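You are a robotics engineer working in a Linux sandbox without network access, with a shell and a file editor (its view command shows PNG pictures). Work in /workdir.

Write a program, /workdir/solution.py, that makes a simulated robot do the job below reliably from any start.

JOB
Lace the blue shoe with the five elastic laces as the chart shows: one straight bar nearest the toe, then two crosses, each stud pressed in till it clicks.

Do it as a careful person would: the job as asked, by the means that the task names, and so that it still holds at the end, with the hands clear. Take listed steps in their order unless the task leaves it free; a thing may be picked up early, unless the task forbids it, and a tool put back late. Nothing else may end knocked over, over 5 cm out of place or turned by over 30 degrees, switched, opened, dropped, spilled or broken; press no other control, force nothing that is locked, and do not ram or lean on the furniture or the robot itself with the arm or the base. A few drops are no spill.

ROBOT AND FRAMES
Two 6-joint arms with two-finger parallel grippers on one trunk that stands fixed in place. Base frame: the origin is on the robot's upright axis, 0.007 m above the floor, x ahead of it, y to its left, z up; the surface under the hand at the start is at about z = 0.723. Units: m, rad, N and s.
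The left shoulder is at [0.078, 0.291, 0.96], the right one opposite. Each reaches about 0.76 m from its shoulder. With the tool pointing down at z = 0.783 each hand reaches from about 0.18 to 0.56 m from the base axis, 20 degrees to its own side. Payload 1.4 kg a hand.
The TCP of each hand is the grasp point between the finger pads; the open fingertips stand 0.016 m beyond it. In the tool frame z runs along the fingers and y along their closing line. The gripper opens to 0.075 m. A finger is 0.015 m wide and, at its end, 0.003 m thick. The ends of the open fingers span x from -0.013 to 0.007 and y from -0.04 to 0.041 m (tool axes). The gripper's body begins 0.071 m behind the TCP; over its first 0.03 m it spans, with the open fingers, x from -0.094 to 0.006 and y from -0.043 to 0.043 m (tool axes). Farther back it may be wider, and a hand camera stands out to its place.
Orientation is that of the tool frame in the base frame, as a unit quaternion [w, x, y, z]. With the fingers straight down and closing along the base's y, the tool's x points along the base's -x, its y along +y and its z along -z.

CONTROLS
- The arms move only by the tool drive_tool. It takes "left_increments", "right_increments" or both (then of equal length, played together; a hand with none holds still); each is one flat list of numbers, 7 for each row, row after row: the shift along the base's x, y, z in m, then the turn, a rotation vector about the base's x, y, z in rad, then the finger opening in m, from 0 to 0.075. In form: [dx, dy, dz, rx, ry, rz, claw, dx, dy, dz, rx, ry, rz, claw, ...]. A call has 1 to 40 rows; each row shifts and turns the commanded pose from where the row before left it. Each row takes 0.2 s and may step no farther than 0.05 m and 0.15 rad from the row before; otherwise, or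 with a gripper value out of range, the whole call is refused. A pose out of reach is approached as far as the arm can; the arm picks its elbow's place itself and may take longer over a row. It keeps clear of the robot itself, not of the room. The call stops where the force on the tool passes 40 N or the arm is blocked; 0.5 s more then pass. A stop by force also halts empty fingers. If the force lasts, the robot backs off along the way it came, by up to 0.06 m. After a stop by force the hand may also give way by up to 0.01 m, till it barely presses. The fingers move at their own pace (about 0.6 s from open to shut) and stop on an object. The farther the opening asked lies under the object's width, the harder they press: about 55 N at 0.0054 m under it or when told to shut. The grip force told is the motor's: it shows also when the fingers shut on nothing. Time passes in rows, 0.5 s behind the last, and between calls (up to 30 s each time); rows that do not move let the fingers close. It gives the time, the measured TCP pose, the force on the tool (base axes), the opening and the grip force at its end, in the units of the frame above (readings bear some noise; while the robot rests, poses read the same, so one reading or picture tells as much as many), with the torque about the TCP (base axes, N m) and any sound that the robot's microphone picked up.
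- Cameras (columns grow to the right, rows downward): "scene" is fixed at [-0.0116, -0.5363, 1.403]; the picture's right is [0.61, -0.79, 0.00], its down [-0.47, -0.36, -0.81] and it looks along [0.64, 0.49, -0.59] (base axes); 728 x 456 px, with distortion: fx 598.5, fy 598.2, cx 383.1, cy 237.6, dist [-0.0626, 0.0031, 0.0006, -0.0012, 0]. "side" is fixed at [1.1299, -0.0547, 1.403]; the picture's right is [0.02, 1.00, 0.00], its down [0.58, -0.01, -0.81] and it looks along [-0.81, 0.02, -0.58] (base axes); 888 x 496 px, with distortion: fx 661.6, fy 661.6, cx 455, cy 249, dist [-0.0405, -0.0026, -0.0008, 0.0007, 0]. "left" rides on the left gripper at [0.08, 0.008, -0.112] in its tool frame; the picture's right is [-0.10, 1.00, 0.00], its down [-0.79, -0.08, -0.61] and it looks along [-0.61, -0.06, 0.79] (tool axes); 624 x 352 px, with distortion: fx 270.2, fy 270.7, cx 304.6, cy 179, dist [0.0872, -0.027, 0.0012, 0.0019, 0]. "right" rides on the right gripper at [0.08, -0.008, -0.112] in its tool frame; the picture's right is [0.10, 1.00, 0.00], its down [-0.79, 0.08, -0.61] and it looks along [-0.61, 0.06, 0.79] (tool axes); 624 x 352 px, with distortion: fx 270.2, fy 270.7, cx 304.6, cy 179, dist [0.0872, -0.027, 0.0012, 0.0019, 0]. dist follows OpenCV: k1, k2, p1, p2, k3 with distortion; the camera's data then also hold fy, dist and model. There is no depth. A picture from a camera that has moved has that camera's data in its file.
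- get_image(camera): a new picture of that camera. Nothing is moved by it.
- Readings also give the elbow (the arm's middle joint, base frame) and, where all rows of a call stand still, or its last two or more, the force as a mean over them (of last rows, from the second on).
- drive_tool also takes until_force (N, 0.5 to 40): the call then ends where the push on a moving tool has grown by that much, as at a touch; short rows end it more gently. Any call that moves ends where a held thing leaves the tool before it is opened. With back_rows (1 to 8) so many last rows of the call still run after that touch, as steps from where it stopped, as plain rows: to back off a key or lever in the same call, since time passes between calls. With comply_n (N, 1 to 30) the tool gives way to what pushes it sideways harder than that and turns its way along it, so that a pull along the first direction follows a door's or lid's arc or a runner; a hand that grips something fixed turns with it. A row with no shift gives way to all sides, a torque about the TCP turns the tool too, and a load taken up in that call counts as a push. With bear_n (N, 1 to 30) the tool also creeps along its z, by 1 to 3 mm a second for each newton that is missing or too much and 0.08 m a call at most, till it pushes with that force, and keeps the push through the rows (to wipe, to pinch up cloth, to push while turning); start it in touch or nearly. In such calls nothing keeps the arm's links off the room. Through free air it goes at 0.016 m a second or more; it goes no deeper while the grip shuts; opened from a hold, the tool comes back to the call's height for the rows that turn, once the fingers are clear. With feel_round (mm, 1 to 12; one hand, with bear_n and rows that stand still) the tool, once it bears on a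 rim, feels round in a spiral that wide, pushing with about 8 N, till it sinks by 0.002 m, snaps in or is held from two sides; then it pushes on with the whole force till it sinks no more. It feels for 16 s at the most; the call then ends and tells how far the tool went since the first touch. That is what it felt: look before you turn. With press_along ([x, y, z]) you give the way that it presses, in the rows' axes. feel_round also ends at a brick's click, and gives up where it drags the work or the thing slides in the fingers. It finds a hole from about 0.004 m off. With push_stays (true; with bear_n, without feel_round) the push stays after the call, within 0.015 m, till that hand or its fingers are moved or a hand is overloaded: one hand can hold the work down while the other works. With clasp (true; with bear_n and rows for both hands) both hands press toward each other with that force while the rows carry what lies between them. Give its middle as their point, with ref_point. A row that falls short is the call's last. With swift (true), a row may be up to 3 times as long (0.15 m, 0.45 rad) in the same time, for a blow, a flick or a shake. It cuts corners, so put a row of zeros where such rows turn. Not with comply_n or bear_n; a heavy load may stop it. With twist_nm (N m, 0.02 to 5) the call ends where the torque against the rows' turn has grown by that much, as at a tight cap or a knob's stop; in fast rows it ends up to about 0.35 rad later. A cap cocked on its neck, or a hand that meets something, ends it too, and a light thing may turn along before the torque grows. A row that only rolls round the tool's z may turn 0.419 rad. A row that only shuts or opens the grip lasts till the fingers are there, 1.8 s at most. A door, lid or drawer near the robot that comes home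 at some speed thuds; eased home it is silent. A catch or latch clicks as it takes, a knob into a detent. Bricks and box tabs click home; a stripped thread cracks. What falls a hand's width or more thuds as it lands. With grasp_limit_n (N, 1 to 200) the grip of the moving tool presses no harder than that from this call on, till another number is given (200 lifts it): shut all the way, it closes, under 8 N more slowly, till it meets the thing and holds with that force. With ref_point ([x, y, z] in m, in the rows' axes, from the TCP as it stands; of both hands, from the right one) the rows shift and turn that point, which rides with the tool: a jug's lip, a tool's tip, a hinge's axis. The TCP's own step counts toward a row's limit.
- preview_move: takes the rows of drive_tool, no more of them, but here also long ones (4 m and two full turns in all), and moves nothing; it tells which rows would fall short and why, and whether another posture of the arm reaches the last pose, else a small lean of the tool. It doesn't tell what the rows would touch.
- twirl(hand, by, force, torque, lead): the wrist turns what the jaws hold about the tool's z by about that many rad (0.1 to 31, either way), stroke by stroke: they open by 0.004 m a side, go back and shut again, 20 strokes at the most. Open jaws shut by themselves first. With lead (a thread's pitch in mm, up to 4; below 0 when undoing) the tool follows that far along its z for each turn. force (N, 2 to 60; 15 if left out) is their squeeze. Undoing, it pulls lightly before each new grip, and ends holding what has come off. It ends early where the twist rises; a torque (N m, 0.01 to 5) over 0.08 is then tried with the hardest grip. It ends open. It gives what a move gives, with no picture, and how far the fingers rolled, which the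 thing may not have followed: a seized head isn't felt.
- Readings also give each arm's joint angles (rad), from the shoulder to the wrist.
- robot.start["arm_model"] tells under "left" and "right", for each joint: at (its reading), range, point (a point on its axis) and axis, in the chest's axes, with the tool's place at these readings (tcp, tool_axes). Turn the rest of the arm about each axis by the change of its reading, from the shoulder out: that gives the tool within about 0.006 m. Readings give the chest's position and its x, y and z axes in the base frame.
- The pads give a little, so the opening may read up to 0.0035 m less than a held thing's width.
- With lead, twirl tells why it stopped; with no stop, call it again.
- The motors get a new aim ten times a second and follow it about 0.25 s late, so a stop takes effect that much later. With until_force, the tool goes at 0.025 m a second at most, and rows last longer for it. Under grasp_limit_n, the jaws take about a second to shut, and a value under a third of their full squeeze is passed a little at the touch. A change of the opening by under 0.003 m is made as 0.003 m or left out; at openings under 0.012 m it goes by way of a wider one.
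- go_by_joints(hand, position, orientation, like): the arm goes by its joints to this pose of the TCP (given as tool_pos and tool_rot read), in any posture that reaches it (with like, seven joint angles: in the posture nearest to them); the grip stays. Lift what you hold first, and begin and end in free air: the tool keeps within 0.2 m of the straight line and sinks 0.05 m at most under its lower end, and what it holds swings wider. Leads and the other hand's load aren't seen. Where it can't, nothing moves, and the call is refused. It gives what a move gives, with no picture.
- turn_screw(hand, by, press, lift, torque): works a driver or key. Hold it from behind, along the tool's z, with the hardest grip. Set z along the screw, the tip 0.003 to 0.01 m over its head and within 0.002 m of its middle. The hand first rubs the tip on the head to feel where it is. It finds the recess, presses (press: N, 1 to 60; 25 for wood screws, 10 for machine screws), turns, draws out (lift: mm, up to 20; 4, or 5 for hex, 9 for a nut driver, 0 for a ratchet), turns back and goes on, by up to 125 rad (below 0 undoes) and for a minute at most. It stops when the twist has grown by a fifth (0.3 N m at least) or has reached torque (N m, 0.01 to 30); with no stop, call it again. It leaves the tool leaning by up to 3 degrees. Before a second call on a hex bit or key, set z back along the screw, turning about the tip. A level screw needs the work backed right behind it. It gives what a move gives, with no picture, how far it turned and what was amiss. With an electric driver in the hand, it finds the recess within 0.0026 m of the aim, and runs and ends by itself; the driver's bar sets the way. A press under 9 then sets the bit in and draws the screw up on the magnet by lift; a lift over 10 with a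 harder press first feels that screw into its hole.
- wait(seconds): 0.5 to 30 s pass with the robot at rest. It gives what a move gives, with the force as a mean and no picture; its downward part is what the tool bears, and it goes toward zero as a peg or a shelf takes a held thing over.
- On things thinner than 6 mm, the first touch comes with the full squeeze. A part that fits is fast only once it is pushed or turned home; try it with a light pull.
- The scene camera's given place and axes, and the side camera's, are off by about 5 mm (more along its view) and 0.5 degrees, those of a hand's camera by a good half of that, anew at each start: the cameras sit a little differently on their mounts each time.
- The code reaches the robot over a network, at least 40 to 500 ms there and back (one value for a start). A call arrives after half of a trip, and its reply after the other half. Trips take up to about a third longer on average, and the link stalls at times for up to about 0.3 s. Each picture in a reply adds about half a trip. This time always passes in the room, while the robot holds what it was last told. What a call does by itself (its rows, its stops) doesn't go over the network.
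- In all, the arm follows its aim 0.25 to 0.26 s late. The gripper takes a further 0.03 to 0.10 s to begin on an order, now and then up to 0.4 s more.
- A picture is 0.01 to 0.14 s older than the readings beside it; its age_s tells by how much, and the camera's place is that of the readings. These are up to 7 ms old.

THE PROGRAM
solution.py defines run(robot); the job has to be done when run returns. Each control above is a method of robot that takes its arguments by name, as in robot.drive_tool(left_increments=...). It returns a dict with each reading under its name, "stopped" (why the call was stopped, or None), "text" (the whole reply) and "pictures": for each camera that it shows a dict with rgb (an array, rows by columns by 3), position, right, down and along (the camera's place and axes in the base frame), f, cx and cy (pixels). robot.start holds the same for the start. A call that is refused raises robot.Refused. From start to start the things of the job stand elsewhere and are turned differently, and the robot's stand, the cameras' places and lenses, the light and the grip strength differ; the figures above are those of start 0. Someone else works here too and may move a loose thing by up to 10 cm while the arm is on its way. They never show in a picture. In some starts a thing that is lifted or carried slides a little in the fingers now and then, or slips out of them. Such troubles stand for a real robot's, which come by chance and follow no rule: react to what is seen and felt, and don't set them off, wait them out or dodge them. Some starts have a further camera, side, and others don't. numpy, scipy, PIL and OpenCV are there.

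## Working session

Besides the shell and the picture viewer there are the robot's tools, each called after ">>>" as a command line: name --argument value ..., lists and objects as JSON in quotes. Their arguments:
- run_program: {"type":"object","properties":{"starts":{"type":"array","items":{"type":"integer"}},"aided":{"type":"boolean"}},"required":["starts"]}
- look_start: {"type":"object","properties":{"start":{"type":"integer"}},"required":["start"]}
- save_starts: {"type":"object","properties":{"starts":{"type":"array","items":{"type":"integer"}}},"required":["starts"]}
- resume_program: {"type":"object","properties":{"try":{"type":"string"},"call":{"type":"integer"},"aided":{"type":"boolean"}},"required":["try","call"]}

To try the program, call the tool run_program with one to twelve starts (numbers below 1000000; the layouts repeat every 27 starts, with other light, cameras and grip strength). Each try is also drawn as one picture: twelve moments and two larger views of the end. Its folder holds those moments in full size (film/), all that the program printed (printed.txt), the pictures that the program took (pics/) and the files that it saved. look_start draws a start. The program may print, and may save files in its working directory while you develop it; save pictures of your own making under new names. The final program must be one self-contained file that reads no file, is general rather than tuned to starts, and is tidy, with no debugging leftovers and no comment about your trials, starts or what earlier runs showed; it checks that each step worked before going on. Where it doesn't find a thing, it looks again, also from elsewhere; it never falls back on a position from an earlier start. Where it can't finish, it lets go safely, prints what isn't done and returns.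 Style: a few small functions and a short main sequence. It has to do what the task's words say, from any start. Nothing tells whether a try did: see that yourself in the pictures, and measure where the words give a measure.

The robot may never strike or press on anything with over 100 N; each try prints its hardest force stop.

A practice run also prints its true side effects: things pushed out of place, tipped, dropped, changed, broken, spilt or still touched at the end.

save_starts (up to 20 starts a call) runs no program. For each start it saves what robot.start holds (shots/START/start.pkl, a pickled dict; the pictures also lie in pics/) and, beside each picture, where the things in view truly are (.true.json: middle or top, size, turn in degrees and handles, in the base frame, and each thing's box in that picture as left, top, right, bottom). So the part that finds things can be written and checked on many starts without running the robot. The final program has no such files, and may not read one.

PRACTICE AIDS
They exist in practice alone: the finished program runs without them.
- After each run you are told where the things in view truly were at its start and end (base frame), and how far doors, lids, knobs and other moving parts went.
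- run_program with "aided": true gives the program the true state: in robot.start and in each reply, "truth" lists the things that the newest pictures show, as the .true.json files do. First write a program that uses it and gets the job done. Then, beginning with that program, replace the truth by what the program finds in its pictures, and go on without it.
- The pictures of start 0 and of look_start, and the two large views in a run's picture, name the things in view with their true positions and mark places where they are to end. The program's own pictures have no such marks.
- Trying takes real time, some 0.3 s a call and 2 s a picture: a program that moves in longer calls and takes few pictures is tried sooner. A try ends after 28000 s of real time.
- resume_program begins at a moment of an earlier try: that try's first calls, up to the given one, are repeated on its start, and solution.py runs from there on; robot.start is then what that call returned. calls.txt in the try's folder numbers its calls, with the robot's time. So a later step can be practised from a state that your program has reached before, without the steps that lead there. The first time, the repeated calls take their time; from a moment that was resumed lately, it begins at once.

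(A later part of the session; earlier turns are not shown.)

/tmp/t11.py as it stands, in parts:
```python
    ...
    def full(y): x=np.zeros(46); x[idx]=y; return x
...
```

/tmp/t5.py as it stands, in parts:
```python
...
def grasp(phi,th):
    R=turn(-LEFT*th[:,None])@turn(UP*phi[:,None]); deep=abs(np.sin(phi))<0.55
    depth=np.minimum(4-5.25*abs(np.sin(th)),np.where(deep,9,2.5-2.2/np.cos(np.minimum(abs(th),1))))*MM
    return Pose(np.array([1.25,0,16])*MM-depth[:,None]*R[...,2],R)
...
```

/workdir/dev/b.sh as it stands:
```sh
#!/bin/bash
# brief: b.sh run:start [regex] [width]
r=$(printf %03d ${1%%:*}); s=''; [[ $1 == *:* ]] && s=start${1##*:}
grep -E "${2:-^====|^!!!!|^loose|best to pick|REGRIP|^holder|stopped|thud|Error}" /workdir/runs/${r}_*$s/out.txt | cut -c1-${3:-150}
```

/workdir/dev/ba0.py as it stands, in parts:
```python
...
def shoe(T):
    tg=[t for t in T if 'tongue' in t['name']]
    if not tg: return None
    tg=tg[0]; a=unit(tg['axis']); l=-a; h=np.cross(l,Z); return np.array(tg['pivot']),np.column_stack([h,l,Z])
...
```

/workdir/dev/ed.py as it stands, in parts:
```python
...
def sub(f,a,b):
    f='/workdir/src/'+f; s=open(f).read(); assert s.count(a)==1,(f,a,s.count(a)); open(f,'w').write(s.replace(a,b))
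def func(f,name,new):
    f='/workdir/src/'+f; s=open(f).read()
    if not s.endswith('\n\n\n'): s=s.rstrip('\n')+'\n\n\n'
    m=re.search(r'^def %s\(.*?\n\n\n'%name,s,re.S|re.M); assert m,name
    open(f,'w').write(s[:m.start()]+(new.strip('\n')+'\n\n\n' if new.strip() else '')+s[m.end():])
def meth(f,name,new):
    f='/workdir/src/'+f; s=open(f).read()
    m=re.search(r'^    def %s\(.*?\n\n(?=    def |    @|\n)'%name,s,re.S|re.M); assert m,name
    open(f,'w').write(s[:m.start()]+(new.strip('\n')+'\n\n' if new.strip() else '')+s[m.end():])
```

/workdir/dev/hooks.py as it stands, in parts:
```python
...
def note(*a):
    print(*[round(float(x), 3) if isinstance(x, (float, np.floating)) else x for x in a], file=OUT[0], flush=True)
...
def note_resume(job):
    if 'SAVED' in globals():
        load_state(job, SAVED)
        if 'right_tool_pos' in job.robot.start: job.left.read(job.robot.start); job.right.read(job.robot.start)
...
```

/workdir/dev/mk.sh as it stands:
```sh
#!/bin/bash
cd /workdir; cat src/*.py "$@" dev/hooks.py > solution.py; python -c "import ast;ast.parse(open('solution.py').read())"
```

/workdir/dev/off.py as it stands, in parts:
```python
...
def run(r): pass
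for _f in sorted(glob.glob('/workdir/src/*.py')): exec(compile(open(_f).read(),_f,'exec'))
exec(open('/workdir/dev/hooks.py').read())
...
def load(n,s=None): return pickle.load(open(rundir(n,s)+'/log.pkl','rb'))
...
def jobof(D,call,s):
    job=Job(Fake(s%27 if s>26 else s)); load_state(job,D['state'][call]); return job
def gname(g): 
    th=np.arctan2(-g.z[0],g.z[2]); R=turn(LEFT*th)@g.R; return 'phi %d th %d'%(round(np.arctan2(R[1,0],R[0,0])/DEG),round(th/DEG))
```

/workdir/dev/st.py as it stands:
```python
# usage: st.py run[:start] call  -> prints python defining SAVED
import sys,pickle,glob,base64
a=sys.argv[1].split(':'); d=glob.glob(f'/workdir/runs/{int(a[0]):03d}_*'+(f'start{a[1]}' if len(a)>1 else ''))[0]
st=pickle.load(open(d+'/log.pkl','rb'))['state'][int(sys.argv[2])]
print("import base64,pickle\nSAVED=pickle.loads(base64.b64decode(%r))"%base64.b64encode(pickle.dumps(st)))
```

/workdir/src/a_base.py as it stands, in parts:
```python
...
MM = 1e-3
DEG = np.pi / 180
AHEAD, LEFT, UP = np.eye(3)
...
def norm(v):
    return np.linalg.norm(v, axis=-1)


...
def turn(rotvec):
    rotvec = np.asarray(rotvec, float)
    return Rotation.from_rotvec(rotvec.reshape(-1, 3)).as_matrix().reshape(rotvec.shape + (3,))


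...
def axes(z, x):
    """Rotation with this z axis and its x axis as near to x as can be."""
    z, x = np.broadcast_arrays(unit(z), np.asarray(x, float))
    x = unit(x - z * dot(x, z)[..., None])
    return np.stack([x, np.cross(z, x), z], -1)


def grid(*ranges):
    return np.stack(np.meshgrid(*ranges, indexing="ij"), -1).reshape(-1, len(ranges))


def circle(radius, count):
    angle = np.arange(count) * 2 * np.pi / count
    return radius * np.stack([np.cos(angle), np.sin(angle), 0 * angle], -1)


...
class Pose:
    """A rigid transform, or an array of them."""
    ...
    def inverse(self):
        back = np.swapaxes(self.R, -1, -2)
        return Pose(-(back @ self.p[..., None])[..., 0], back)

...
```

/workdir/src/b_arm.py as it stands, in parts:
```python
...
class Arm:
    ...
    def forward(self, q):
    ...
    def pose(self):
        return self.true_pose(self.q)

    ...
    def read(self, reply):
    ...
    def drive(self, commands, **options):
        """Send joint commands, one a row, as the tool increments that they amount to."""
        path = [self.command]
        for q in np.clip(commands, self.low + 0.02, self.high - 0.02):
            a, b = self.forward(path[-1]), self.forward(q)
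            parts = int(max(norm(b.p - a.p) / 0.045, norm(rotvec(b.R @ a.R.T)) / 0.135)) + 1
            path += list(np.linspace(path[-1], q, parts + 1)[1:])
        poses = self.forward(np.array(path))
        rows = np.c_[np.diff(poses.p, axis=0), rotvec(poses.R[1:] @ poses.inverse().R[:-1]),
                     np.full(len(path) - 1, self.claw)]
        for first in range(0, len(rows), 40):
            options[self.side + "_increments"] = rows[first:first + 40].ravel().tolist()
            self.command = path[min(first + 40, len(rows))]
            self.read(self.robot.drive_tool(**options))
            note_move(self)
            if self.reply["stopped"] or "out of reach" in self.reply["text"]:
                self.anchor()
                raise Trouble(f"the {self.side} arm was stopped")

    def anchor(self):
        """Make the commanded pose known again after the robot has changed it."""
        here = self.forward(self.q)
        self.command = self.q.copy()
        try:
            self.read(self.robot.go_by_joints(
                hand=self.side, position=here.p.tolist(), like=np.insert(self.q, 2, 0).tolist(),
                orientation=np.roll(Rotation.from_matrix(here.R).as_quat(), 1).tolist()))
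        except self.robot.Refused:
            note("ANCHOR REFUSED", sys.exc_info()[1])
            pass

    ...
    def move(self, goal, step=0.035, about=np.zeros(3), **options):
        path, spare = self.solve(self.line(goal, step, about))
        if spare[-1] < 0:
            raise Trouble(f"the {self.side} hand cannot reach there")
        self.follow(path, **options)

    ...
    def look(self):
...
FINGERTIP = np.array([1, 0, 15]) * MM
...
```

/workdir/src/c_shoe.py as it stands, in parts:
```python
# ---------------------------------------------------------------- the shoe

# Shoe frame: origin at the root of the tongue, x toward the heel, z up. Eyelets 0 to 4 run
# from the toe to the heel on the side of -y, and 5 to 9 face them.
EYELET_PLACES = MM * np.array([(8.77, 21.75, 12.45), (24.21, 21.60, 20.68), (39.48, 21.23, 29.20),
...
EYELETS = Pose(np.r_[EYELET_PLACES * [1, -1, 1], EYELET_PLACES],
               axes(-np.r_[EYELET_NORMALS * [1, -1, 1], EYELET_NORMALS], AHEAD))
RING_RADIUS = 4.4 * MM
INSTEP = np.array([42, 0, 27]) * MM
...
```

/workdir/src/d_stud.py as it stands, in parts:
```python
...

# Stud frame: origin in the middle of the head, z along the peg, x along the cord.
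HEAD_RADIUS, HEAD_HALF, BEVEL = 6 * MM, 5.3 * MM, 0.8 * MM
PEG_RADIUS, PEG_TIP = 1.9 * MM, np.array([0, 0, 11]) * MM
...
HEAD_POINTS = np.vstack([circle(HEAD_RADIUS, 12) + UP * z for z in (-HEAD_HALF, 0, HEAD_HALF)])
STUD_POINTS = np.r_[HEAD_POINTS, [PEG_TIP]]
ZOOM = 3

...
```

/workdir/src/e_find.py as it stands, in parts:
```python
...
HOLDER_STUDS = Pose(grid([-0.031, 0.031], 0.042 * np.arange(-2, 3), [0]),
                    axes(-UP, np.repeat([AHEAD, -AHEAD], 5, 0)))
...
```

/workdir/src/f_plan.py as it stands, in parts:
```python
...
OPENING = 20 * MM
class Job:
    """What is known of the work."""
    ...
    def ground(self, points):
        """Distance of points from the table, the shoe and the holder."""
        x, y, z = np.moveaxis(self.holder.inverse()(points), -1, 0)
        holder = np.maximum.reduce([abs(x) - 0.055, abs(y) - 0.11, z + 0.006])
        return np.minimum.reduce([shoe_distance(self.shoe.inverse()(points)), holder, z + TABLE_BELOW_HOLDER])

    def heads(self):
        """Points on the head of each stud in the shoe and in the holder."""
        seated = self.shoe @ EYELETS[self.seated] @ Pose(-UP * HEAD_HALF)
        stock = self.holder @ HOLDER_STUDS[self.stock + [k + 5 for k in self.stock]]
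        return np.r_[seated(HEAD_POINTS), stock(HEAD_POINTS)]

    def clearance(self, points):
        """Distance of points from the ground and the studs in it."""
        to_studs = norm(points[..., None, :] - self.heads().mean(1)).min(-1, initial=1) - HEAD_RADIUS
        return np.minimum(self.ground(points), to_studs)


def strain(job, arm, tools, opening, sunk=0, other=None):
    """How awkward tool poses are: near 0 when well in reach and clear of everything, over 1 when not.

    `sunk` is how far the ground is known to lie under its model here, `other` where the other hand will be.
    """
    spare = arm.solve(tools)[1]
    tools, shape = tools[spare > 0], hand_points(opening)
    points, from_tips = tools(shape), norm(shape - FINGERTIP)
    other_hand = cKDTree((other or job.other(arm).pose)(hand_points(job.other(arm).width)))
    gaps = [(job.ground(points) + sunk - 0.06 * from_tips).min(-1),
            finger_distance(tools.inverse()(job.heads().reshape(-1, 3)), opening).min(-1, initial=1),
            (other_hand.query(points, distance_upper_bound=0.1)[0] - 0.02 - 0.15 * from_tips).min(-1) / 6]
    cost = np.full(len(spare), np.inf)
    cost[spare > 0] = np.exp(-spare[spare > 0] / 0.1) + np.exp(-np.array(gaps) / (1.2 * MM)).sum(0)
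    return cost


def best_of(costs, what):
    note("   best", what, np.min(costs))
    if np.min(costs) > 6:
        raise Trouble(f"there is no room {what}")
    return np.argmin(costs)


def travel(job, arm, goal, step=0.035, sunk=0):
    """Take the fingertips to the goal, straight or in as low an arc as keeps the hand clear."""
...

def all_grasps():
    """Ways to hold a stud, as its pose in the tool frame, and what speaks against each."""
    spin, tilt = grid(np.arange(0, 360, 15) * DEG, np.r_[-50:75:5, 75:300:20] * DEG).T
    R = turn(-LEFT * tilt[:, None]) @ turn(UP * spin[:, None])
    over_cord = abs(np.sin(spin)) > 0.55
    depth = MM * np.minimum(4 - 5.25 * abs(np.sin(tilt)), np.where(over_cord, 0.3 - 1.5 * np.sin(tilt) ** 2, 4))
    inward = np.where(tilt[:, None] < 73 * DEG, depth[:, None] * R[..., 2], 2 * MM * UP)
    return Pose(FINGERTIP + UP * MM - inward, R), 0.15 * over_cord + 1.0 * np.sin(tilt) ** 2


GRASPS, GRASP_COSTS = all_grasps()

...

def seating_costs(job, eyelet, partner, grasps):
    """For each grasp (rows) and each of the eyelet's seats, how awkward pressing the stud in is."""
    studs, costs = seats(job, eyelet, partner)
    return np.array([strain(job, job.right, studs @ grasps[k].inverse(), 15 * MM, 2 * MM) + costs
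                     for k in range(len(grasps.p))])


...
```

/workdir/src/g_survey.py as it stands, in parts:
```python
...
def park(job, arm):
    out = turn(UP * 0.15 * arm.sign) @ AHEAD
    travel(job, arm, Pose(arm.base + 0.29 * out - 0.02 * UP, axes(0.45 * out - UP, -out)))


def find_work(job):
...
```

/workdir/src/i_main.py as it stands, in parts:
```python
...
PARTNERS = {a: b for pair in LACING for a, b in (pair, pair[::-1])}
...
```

```bash
cd /workdir && cp -r src bak/src_028 && cat > /tmp/e4.py <<'E'
exec(open('/workdir/dev/ed.py').read())
meth('b_arm.py','anchor','''
    def anchor(self):
        """Make the commanded pose known again, as the robot may have changed it."""
        q, here = self.q, self.forward(self.q)
        with suppress(self.robot.Refused):
            reply = self.robot.go_by_joints(
                hand=self.side, position=here.p.tolist(), like=np.insert(q, 2, 0).tolist(),
                orientation=np.roll(Rotation.from_matrix(here.R).as_quat(), 1).tolist())
            self.command = q
            self.read(reply)
''')
sub('b_arm.py','''                self.anchor()
                raise''','''                self.command = self.q
                self.anchor()
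                raise''')
sub('g_survey.py','''axes(0.45 * out - UP, -out)))
''','''axes(0.45 * out - UP, -out)))
    arm.anchor()
''')
sub('c_shoe.py','RING_RADIUS =','''PARTNERS = [5, 7, 6, 9, 8, 0, 2, 1, 4, 3]
SEATED_STUDS = EYELETS @ Pose(-UP * HEAD_HALF)
RING_RADIUS =''')
s=open('/workdir/src/d_stud.py').read(); a=s.index('# Stud frame'); b=s.index('ZOOM = 3'); block=s[a:b]
open('/workdir/src/d_stud.py','w').write(s[:a]+s[b:])
sub('c_shoe.py','''the shoe

# Shoe frame''','''the studs and the shoe

'''+block+'''
# Shoe frame''')
meth('f_plan.py','heads','''
    def studs(self):
        """The poses of the studs in the shoe and in the holder."""
        seated = self.shoe @ SEATED_STUDS[self.seated]
        stock = self.holder @ HOLDER_STUDS[self.stock + [k + 5 for k in self.stock]]
        return Pose(np.r_[seated.p, stock.p], np.r_[seated.R, stock.R])
''')
meth('f_plan.py','clearance','''
    def from_studs(self, points):
        """Distance of points from the heads of those studs."""
        local = self.studs().inverse()(points.reshape(-1, 3))
        apart = np.maximum(norm(local[..., :2]) - HEAD_RADIUS, abs(local[..., 2]) - HEAD_HALF)
        return apart.min(0, initial=1).reshape(points.shape[:-1])

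    def clearance(self, points):
        return np.minimum(self.ground(points), self.from_studs(points))
''')
import glob
for f in glob.glob('/workdir/src/*.py'):
    s=open(f).read(); open(f,'w').write(s.replace('job.heads()','job.studs()(HEAD_POINTS)'))
func('f_plan.py','all_grasps','''
def all_grasps():
    """Ways to hold a stud, as its pose in the tool frame; the fingertips keep off its cord and its underside."""
    spin, tilt = grid(np.arange(0, 360, 15) * DEG, np.r_[-90:95:5, 110:270:20] * DEG).T
    R = turn(-LEFT * tilt[:, None]) @ turn(UP * spin[:, None])
    over_cord = abs(np.sin(spin)) > 0.55
    depth = np.where(over_cord, 0.3 - 1.5 * np.sin(tilt) ** 2, 2 - 3.2 * abs(np.sin(tilt)))[:, None]
    return Pose(FINGERTIP + MM * (UP * (1 - 3 * np.sin(tilt[:, None]) ** 4) - depth * R[..., 2]), R)
''')
sub('f_plan.py','GRASPS, GRASP_COSTS = all_grasps()','''GRASPS = all_grasps()
SQUARE = np.r_[[np.zeros(3)], circle(6 * DEG, 4)]
ASKEW = np.r_[circle(20 * DEG, 8), circle(32 * DEG, 8)]''')
func('f_plan.py','seats','')
func('f_plan.py','seating_costs','''
def best_seat(job, eyelet, grasp, leans):
    """The handiest of these leans for a held stud with its peg in an eyelet: its cost and the stud's pose."""
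    hole = job.shoe @ EYELETS[eyelet]
    spins = np.repeat(np.arange(-60, 61, 15) * DEG, len(leans))
    leans = np.tile(leans, (9, 1))
    R = axes(hole.z, job.shoe(EYELETS.p[PARTNERS[eyelet]]) - hole.p) @ turn(leans) @ turn(UP * spins[:, None])
    studs = Pose(hole.p + hole.z * MM * (5.7 - 7 * norm(leans))[:, None], R) @ Pose(-PEG_TIP)
    costs = (strain(job, job.right, studs @ grasp.inverse(), 15 * MM, 2 * MM) + spins ** 2 + 0.8 * norm(leans)
             + np.exp(-job.from_studs(studs(HEAD_POINTS)).min(1) / MM - 1))
    return costs.min(), studs[costs.argmin()]


def plan_seat(job, eyelet, grasp):
    """How to bring a held stud into an eyelet: the cost, its pose, and whether it can be pressed home from there.

    If not, it is only stood askew in the eyelet, to be gripped anew.
    """
    cost, stud = best_seat(job, eyelet, grasp, SQUARE)
    cost += grasp.z[0] ** 2 + 8 * (1 - grasp.z[2]) ** 2
    if cost > 1:
        detour, askew = best_seat(job, eyelet, grasp, ASKEW)
        if PARTNERS[eyelet] in job.seated and 0.8 + detour < cost:
            return 0.8 + detour, askew, False
    return cost, stud, True


def choose_grasp(job, eyelet, costs):
    """The grasp that is best for both taking a stud, at these costs, and bringing it into an eyelet."""
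    totals = np.full(len(costs), np.inf)
    for k in np.argsort(costs):
        if costs[k] < min(totals.min(), 6):
            totals[k] = costs[k] + min(plan_seat(job, eyelet, GRASPS[k])[0], 4)
    return GRASPS[best_of(totals, "to take hold of the stud")]
''')
E
python /tmp/e4.py; sed -i '/^PARTNERS = {/d' src/i_main.py; cat > /tmp/t2.py <<'E'
exec(open('/workdir/dev/off.py').read())
OUT[0]=open('/dev/null','w')
toe={5:((-9,34,10),(-0.57,-0.49,-0.66),(0.42,-0.86,0.28)),6:((28,35.6,22.7),(-0.56,-0.6,-0.57),(0.26,-0.79,0.56)),7:((33,35.6,24),(-0.56,-0.6,-0.57),(0.0,-0.79,0.6)),8:((60,33,33),(-0.5,-0.7,-0.5),(0.1,-0.7,0.7)),9:((64,33,33),(-0.5,-0.7,-0.5),(0.0,-0.7,0.7))}
heel={5:((-21,30,7.1),(0.9,0.44,0.05),(0.42,-0.89,0.2)),6:((17,32,18.5),(0.95,0.25,0.15),(0.2,-0.94,0.28)),7:((33,34,22),(0.97,-0.1,0.2),(-0.15,-0.94,0.28)),8:((59.6,31,34.3),(0.97,-0.14,0.2),(-0.19,-0.95,0.25)),9:((65,31,34.3),(0.96,-0.2,0.2),(-0.25,-0.95,0.25))}
for s in (2,3,6):
    D=load(28,s); job=jobof(D,min(D['state']),s); job.stock=[]; print('start',s,job.shoe.p,job.shoe.x,job.shoe.inverse()(job.right.base))
    for mir in (0,5):
      L=[((a+mir)%10,(b+mir)%10) for a,b in [(0,5),(2,6),(1,7),(4,8),(3,9)]]
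      for n,(a,b) in enumerate(L):
        job.seated=[e for p in L[:n] for e in p]; t=time.time()
        g=choose_grasp(job,a,np.where(abs(GRASPS.z[:,2])>0.9,0,9.)); out=['%.2f'%plan_seat(job,a,g)[0]]
        job.seated+=[a]
        for P in (heel,toe):
            p,z,x=P[b%5+5]; m=np.array([1,1 if b>4 else -1,1]); st=job.shoe@Pose(np.array(p)*m*MM,axes(z*m,x*m))
            sunk = max(-job.ground(st(STUD_POINTS)).min(), -2 * MM); sn=strain(job, job.right, st @ GRASPS.inverse(), OPENING, sunk); g=choose_grasp(job,b,sn); c,sd,home=plan_seat(job,b,g)
            out.append('%-15s %s lean %2d pick %.2f seat %.2f'%(gname(g),'home' if home else 'STAND',np.arccos(min(1,sd.z@(job.shoe@EYELETS[b]).z))/DEG+.1,strain(job, job.right, (st @ g.inverse())[None], OPENING, sunk)[0],c))
        print('  ',a,b,' | '.join(out),round(time.time()-t))
E
python /tmp/t2.py
```

```text
start 2 [ 0.43 -0.18  0.81] [ 0.97 -0.25  0.  ] [-0.33 -0.21  0.15]
   0 5 0.01 | phi -75 th 25   home lean  0 pick 0.63 seat 0.33 | phi -90 th -50  STAND lean 20 pick 0.03 seat 1.13 2
   2 6 0.00 | phi -75 th 55   STAND lean 32 pick 0.82 seat 1.89 | phi -90 th -60  STAND lean 20 pick 0.03 seat 1.22 2
   1 7 0.09 | phi -60 th 55   STAND lean 20 pick 2.14 seat 1.54 | phi -75 th -55  STAND lean 20 pick 0.13 seat 1.25 4
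   4 8 0.03 | phi -60 th 50   STAND lean 32 pick 0.62 seat 3.28 | phi -75 th -60  STAND lean 20 pick 0.11 seat 1.26 3Traceback (most recent call last):
  File "/tmp/t2.py", line 15, in <module>
    sunk = max(-job.ground(st(STUD_POINTS)).min(), -2 * MM); sn=strain(job, job.right, st @ GRASPS.inverse(), OPENING, sunk); g=choose_grasp(job,b,sn); c,sd,home=plan_seat(job,b,g)
                                                                                                                                ~~~~~~~~~~~~^^^^^^^^^^
  File "/workdir/src/f_plan.py", line 148, in choose_grasp
    return GRASPS[best_of(totals, "to take hold of the stud")]
                  ~~~~~~~^^^^^^^^^^^^^^^^^^^^^^^^^^^^^^^^^^^^
  File "/workdir/src/f_plan.py", line 62, in best_of
    raise Trouble(f"there is no room {what}")
Trouble: there is no room to take hold of the stud
```

```bash
cd /workdir && sed -i "s/^OUT\[0\]=.*/OUT[0]=open('\/dev\/null','w'); best_of=lambda c,w: np.argmin(c)/" /tmp/t2.py && python /tmp/t2.py
```

```text
start 2 [ 0.43 -0.18  0.81] [ 0.97 -0.25  0.  ] [-0.33 -0.21  0.15]
   0 5 0.01 | phi -75 th 25   home lean  0 pick 0.63 seat 0.33 | phi -90 th -50  STAND lean 20 pick 0.03 seat 1.13 2
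   2 6 0.00 | phi -75 th 55   STAND lean 32 pick 0.82 seat 1.89 | phi -90 th -60  STAND lean 20 pick 0.03 seat 1.22 2
   1 7 0.09 | phi -60 th 55   STAND lean 20 pick 2.14 seat 1.54 | phi -75 th -55  STAND lean 20 pick 0.13 seat 1.25 4
   4 8 0.03 | phi -60 th 50   STAND lean 32 pick 0.62 seat 3.28 | phi -75 th -60  STAND lean 20 pick 0.11 seat 1.26 3
   3 9 0.03 | phi 120 th -55  STAND lean 20 pick 4.72 seat 2.51 | phi -60 th -55  STAND lean 32 pick 0.42 seat 1.40 3
   5 0 0.01 | phi 75 th 30    home lean  0 pick 0.60 seat 0.45 | phi 105 th -15  home lean  0 pick 0.04 seat 0.13 2
   7 1 0.01 | phi 75 th 55    STAND lean 20 pick 0.80 seat 1.28 | phi 105 th -15  home lean  0 pick 0.11 seat 0.15 2
   6 2 0.09 | phi 60 th 60    STAND lean 20 pick 1.62 seat 1.36 | phi 90 th -20   home lean  6 pick 0.09 seat 0.30 4
   9 3 0.20 | phi 60 th 40    home lean  0 pick 0.28 seat 1.03 | phi 105 th -20  home lean  0 pick 0.12 seat 0.19 3
   8 4 0.05 | phi 45 th 45    STAND lean 20 pick 3.78 seat 1.29 | phi 75 th -20   home lean  6 pick 0.14 seat 0.35 3
start 3 [ 0.4  -0.37  0.81] [ 0.97 -0.23  0.  ] [-0.35 -0.01  0.15]
   0 5 0.01 | phi -75 th 55   STAND lean 20 pick 0.30 seat 1.12 | phi -105 th -25 home lean  0 pick 0.08 seat 0.36 2
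   2 6 0.01 | phi -75 th 55   STAND lean 20 pick 0.79 seat 1.54 | phi -105 th -35 home lean  6 pick 0.11 seat 0.77 2
   1 7 0.09 | phi -60 th 60   STAND lean 20 pick 1.83 seat 1.54 | phi -75 th -30  home lean  0 pick 0.38 seat 0.55 4
   4 8 0.05 | phi -60 th 40   STAND lean 20 pick 0.50 seat 1.52 | phi -90 th -35  home lean  6 pick 0.22 seat 0.82 3
   3 9 0.04 | phi -60 th 35   STAND lean 32 pick 5.20 seat 1.48 | phi -60 th -35  home lean  6 pick 0.28 seat 0.86 3
   5 0 0.01 | phi 75 th 55    STAND lean 20 pick 0.31 seat 1.11 | phi 105 th -20  home lean  0 pick 0.18 seat 0.22 2
   7 1 0.01 | phi 75 th 55    STAND lean 20 pick 0.79 seat 1.50 | phi 105 th -30  home lean  6 pick 0.22 seat 0.55 2
   6 2 0.09 | phi 60 th 60    STAND lean 20 pick 1.80 seat 1.54 | phi 75 th -30   home lean  0 pick 0.26 seat 0.55 4
   9 3 0.05 | phi 60 th 40    STAND lean 20 pick 0.41 seat 1.48 | phi 90 th -35   home lean  6 pick 0.09 seat 0.81 3
   8 4 0.04 | phi 60 th 35    home lean  6 pick 5.08 seat 1.45 | phi 60 th -35   home lean  6 pick 0.20 seat 0.85 3
start 6 [ 0.51 -0.32  0.82] [1.   0.06 0.  ] [-0.44  0.05  0.14]
   0 5 0.01 | phi -75 th 25   home lean  6 pick 0.62 seat 0.36 | phi -105 th -35 home lean  6 pick 0.18 seat 0.73 2
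   2 6 0.01 | phi -75 th 60   STAND lean 20 pick 0.67 seat 2.02 | phi -105 th -45 STAND lean 20 pick 0.04 seat 1.09 2
   1 7 0.09 | phi -90 th 40   STAND lean 20 pick 3.30 seat 1.33 | phi -75 th -50  STAND lean 20 pick 0.07 seat 1.11 3
   4 8 0.11 | phi -60 th 45   STAND lean 32 pick 0.23 seat 2.00 | phi -90 th -50  STAND lean 20 pick 0.05 seat 1.10 2
   3 9 0.04 | phi -45 th 65   home lean  0 pick 3.17 seat inf | phi -75 th -50  STAND lean 20 pick 0.21 seat 1.24 3
   5 0 0.01 | phi 75 th 25    home lean  6 pick 0.63 seat 0.38 | phi 105 th -50  STAND lean 20 pick 0.01 seat 1.10 2
   7 1 0.01 | phi 75 th 55    STAND lean 32 pick 0.79 seat 2.31 | phi 90 th -55   STAND lean 20 pick 0.03 seat 1.15 2
   6 2 0.09 | phi 90 th 40    STAND lean 20 pick 3.30 seat 1.33 | phi 75 th -55   STAND lean 20 pick 0.07 seat 1.13 3
   9 3 0.05 | phi 60 th 40    STAND lean 32 pick 0.40 seat 2.26 | phi 90 th -60   STAND lean 20 pick 0.07 seat 1.15 2
   8 4 0.04 | phi 60 th 60    STAND lean 32 pick 4.73 seat 7.47 | phi 60 th -60   STAND lean 20 pick 0.50 seat 1.25 2
```

```bash
cd /workdir && python dev/st.py 28:3 77 > /tmp/st.py && cat > /tmp/x.py <<'E'
def run(robot):
    job = Job(robot); note_resume(job); arm = job.right
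    def loose():
        S = [t for t in TRUTH[0] if 'stud' in t['name'] and 0.025 < norm(np.subtract(t['centre'], arm.pose(arm.held.p))) < 0.075]
        return [(job.shoe.inverse()(np.array(t['centre'])) * 1e3, t['yaw'], t['tilt']) for t in S]
    first = True
    for e in (0, 2, 1, 4, 3):
        _, stud, _ = plan_seat(job, e, arm.held)
        across = job.shoe.y
        for spin, back in [(0, 0), (0, 0.025), (45, 0), (45, 0.025), (70, 0.015)]:
            S = Pose(stud.p - back * job.shoe.x, turn(stud.z * spin * DEG) @ stud.R)
            tool = S @ arm.held.inverse()
            try:
                travel(job, arm, tool + (0.09 * UP + 0.055 * across))
                if first: arm.look(); first = False
                a = loose()
                arm.move(tool + (0.04 * UP + 0.055 * across), 0.012)
                b = loose()
                arm.move(stud @ arm.held.inverse() + -0.012 * stud.z, 0.008, FINGERTIP)
                arm.move(stud @ arm.held.inverse() + -0.006 * stud.z, 0.008)
                note('LAY', e, spin, back, 'cord', job.shoe.R.T @ S.x, a[0][1:], b, loose())
                robot.get_image(camera='scene') if (spin, back) == (45, 0) else 0
                arm.move(arm.pose + (0.05 * UP + 0.03 * across), 0.02)
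            except Trouble as t: note('LAY', e, spin, back, t)
E
dev/mk.sh /tmp/st.py /tmp/x.py
```

```text
(no output)
```

>>> resume_program --try "028_start3" --call 77 --aided true

```text
start 3: the program ran to its end; ended at 213 s after 1 calls; force stops 0; side effects: elastic b is still touched; picture: runs/029_start3/film.png
truly, at the start (base frame, m): orange elastic lace middle [0.633, 0.019, 0.745]; lace stud middle [0.603, 0.025, 0.745], turned -100.0 degrees; lace stud middle [0.664, 0.014, 0.745], turned 80.0 degrees; orange elastic lace middle [0.626, -0.022, 0.745]; lace stud middle [0.595, -0.017, 0.745], turned -100.0 degrees; lace stud middle [0.656, -0.028, 0.745], turned 80.0 degrees; orange elastic lace middle [0.618, -0.063, 0.745]; lace stud middle [0.588, -0.058, 0.745], turned -100.0 degrees; lace stud middle [0.649, -0.069, 0.745], turned 80.0 degrees; orange elastic lace middle [0.611, -0.105, 0.745]; lace stud middle [0.58, -0.099, 0.745], turned -100.0 degrees; lace stud middle [0.641, -0.11, 0.745], turned 80.0 degrees; orange elastic lace middle [0.603, -0.146, 0.745]; lace stud middle [0.573, -0.141, 0.745], turned -100.0 degrees; lace stud middle [0.634, -0.152, 0.745], turned 80.0 degrees; blue shoe tongue middle [0.456, -0.383, 0.829], turned to -6.5 degrees (shut -43.0, open 0.0)
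truly, at the end (base frame, m): orange elastic lace middle [0.633, 0.019, 0.745]; lace stud middle [0.603, 0.025, 0.745], turned -100.0 degrees; lace stud middle [0.664, 0.014, 0.745], turned 80.0 degrees; orange elastic lace middle [0.417, -0.334, 0.908]; lace stud middle [0.418, -0.335, 0.878], turned -176.0 degrees; lace stud middle [0.416, -0.345, 0.928], turned -13.0 degrees; orange elastic lace middle [0.618, -0.063, 0.745]; lace stud middle [0.588, -0.058, 0.745], turned -100.0 degrees; lace stud middle [0.649, -0.069, 0.745], turned 80.0 degrees; orange elastic lace middle [0.611, -0.105, 0.745]; lace stud middle [0.58, -0.099, 0.745], turned -100.0 degrees; lace stud middle [0.641, -0.11, 0.745], turned 80.0 degrees; orange elastic lace middle [0.603, -0.146, 0.745]; lace stud middle [0.573, -0.14, 0.745], turned -100.0 degrees; lace stud middle [0.634, -0.152, 0.745], turned 80.0 degrees; blue shoe tongue middle [0.456, -0.383, 0.829], turned to -6.5 degrees (shut -43.0, open 0.0)
truly, parts that move: blue shoe tongue turns from -43 (shut) to 0 (open) degrees: -6.5 at the start, -6.5 to -6.5 on the way, -6.5 at the end
^
Refused: row 1 steps farther than a row can; nothing moved
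```

```bash
cd /workdir; dev/b.sh 29 "^LAY|Error|Trouble" 200 | sed 's/array//g; s/  */ /g; s/\.[0-9][0-9]* *\([],]\)/\1/g'
```

```text
(no output)
```

```bash
cd /workdir && ls && ls src dev && wc -l src/* && tail -30 runs/029_start3/out.txt; cat runs/029_start3/printed.txt | tail -20; cat /tmp/x.py
```

```text
bak
dev
pics
runs
shots
solution.py
src
start0
v
dev:
X0.npy
X1.npz
X2.npz
b.sh
ba0.py
ba1.py
ba2.py
cost.npz
e1.py
e2.py
e3.py
e4.py
ed.py
fing.py
hooks.py
k1.py
k2.py
k3.py
kin.npz
kin.pkl
lib0.py
lib1.py
lib2.py
lint.py
mk.sh
mont.py
o.sh
off.py
show.py
st.py
surf.py
views.pkl
x0.py
x1.py
x2.py
x3.py
x4.py
x5.py
x6.py

src:
a_base.py
b_arm.py
c_shoe.py
d_stud.py
e_find.py
f_plan.py
g_survey.py
h_skills.py
i_main.py
  130 src/a_base.py
  329 src/b_arm.py
  121 src/c_shoe.py
  123 src/d_stud.py
   80 src/e_find.py
  158 src/f_plan.py
  136 src/g_survey.py
  215 src/h_skills.py
   61 src/i_main.py
 1353 total
   best for the right hand to get there 0.001
Traceback (most recent call last):
  File "solution.py", line 1427, in run
    try: _run(Spy(robot))
         ~~~~^^^^^^^^^^^^
  File "solution.py", line 1369, in run
    travel(job, arm, tool + (0.09 * UP + 0.055 * across))
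    ~~~~~~^^^^^^^^^^^^^^^^^^^^^^^^^^^^^^^^^^^^^^^^^^^^^^^
  File "solution.py", line 865, in travel
    arm.follow(paths[best_of(np.array(costs) / 3, f"for the {arm.side} hand to get there")])
    ~~~~~~~~~~^^^^^^^^^^^^^^^^^^^^^^^^^^^^^^^^^^^^^^^^^^^^^^^^^^^^^^^^^^^^^^^^^^^^^^^^^^^^^^
  File "solution.py", line 276, in follow
    self.drive(commands[1:] + easing, **options)
    ~~~~~~~~~~^^^^^^^^^^^^^^^^^^^^^^^^^^^^^^^^^^
  File "solution.py", line 247, in drive
    self.read(self.robot.drive_tool(**options))
              ~~~~~~~~~~~~~~~~~~~~~^^^^^^^^^^^
  File "solution.py", line 1417, in call
    CALLS[0] += 1; r = getattr(s._r, name)(**kw)
                       ~~~~~~~~~~~~~~~~~~~^^^^^^
Refused: row 1 steps farther than a row can; nothing moved

^
Refused: row 1 steps farther than a row can; nothing moved

def run(robot):
    job = Job(robot); note_resume(job); arm = job.right
    def loose():
        S = [t for t in TRUTH[0] if 'stud' in t['name'] and 0.025 < norm(np.subtract(t['centre'], arm.pose(arm.held.p))) < 0.075]
        return [(job.shoe.inverse()(np.array(t['centre'])) * 1e3, t['yaw'], t['tilt']) for t in S]
    first = True
    for e in (0, 2, 1, 4, 3):
        _, stud, _ = plan_seat(job, e, arm.held)
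        across = job.shoe.y
        for spin, back in [(0, 0), (0, 0.025), (45, 0), (45, 0.025), (70, 0.015)]:
            S = Pose(stud.p - back * job.shoe.x, turn(stud.z * spin * DEG) @ stud.R)
            tool = S @ arm.held.inverse()
            try:
                travel(job, arm, tool + (0.09 * UP + 0.055 * across))
                if first: arm.look(); first = False
                a = loose()
                arm.move(tool + (0.04 * UP + 0.055 * across), 0.012)
                b = loose()
                arm.move(stud @ arm.held.inverse() + -0.012 * stud.z, 0.008, FINGERTIP)
                arm.move(stud @ arm.held.inverse() + -0.006 * stud.z, 0.008)
                note('LAY', e, spin, back, 'cord', job.shoe.R.T @ S.x, a[0][1:], b, loose())
                robot.get_image(camera='scene') if (spin, back) == (45, 0) else 0
                arm.move(arm.pose + (0.05 * UP + 0.03 * across), 0.02)
            except Trouble as t: note('LAY', e, spin, back, t)
```

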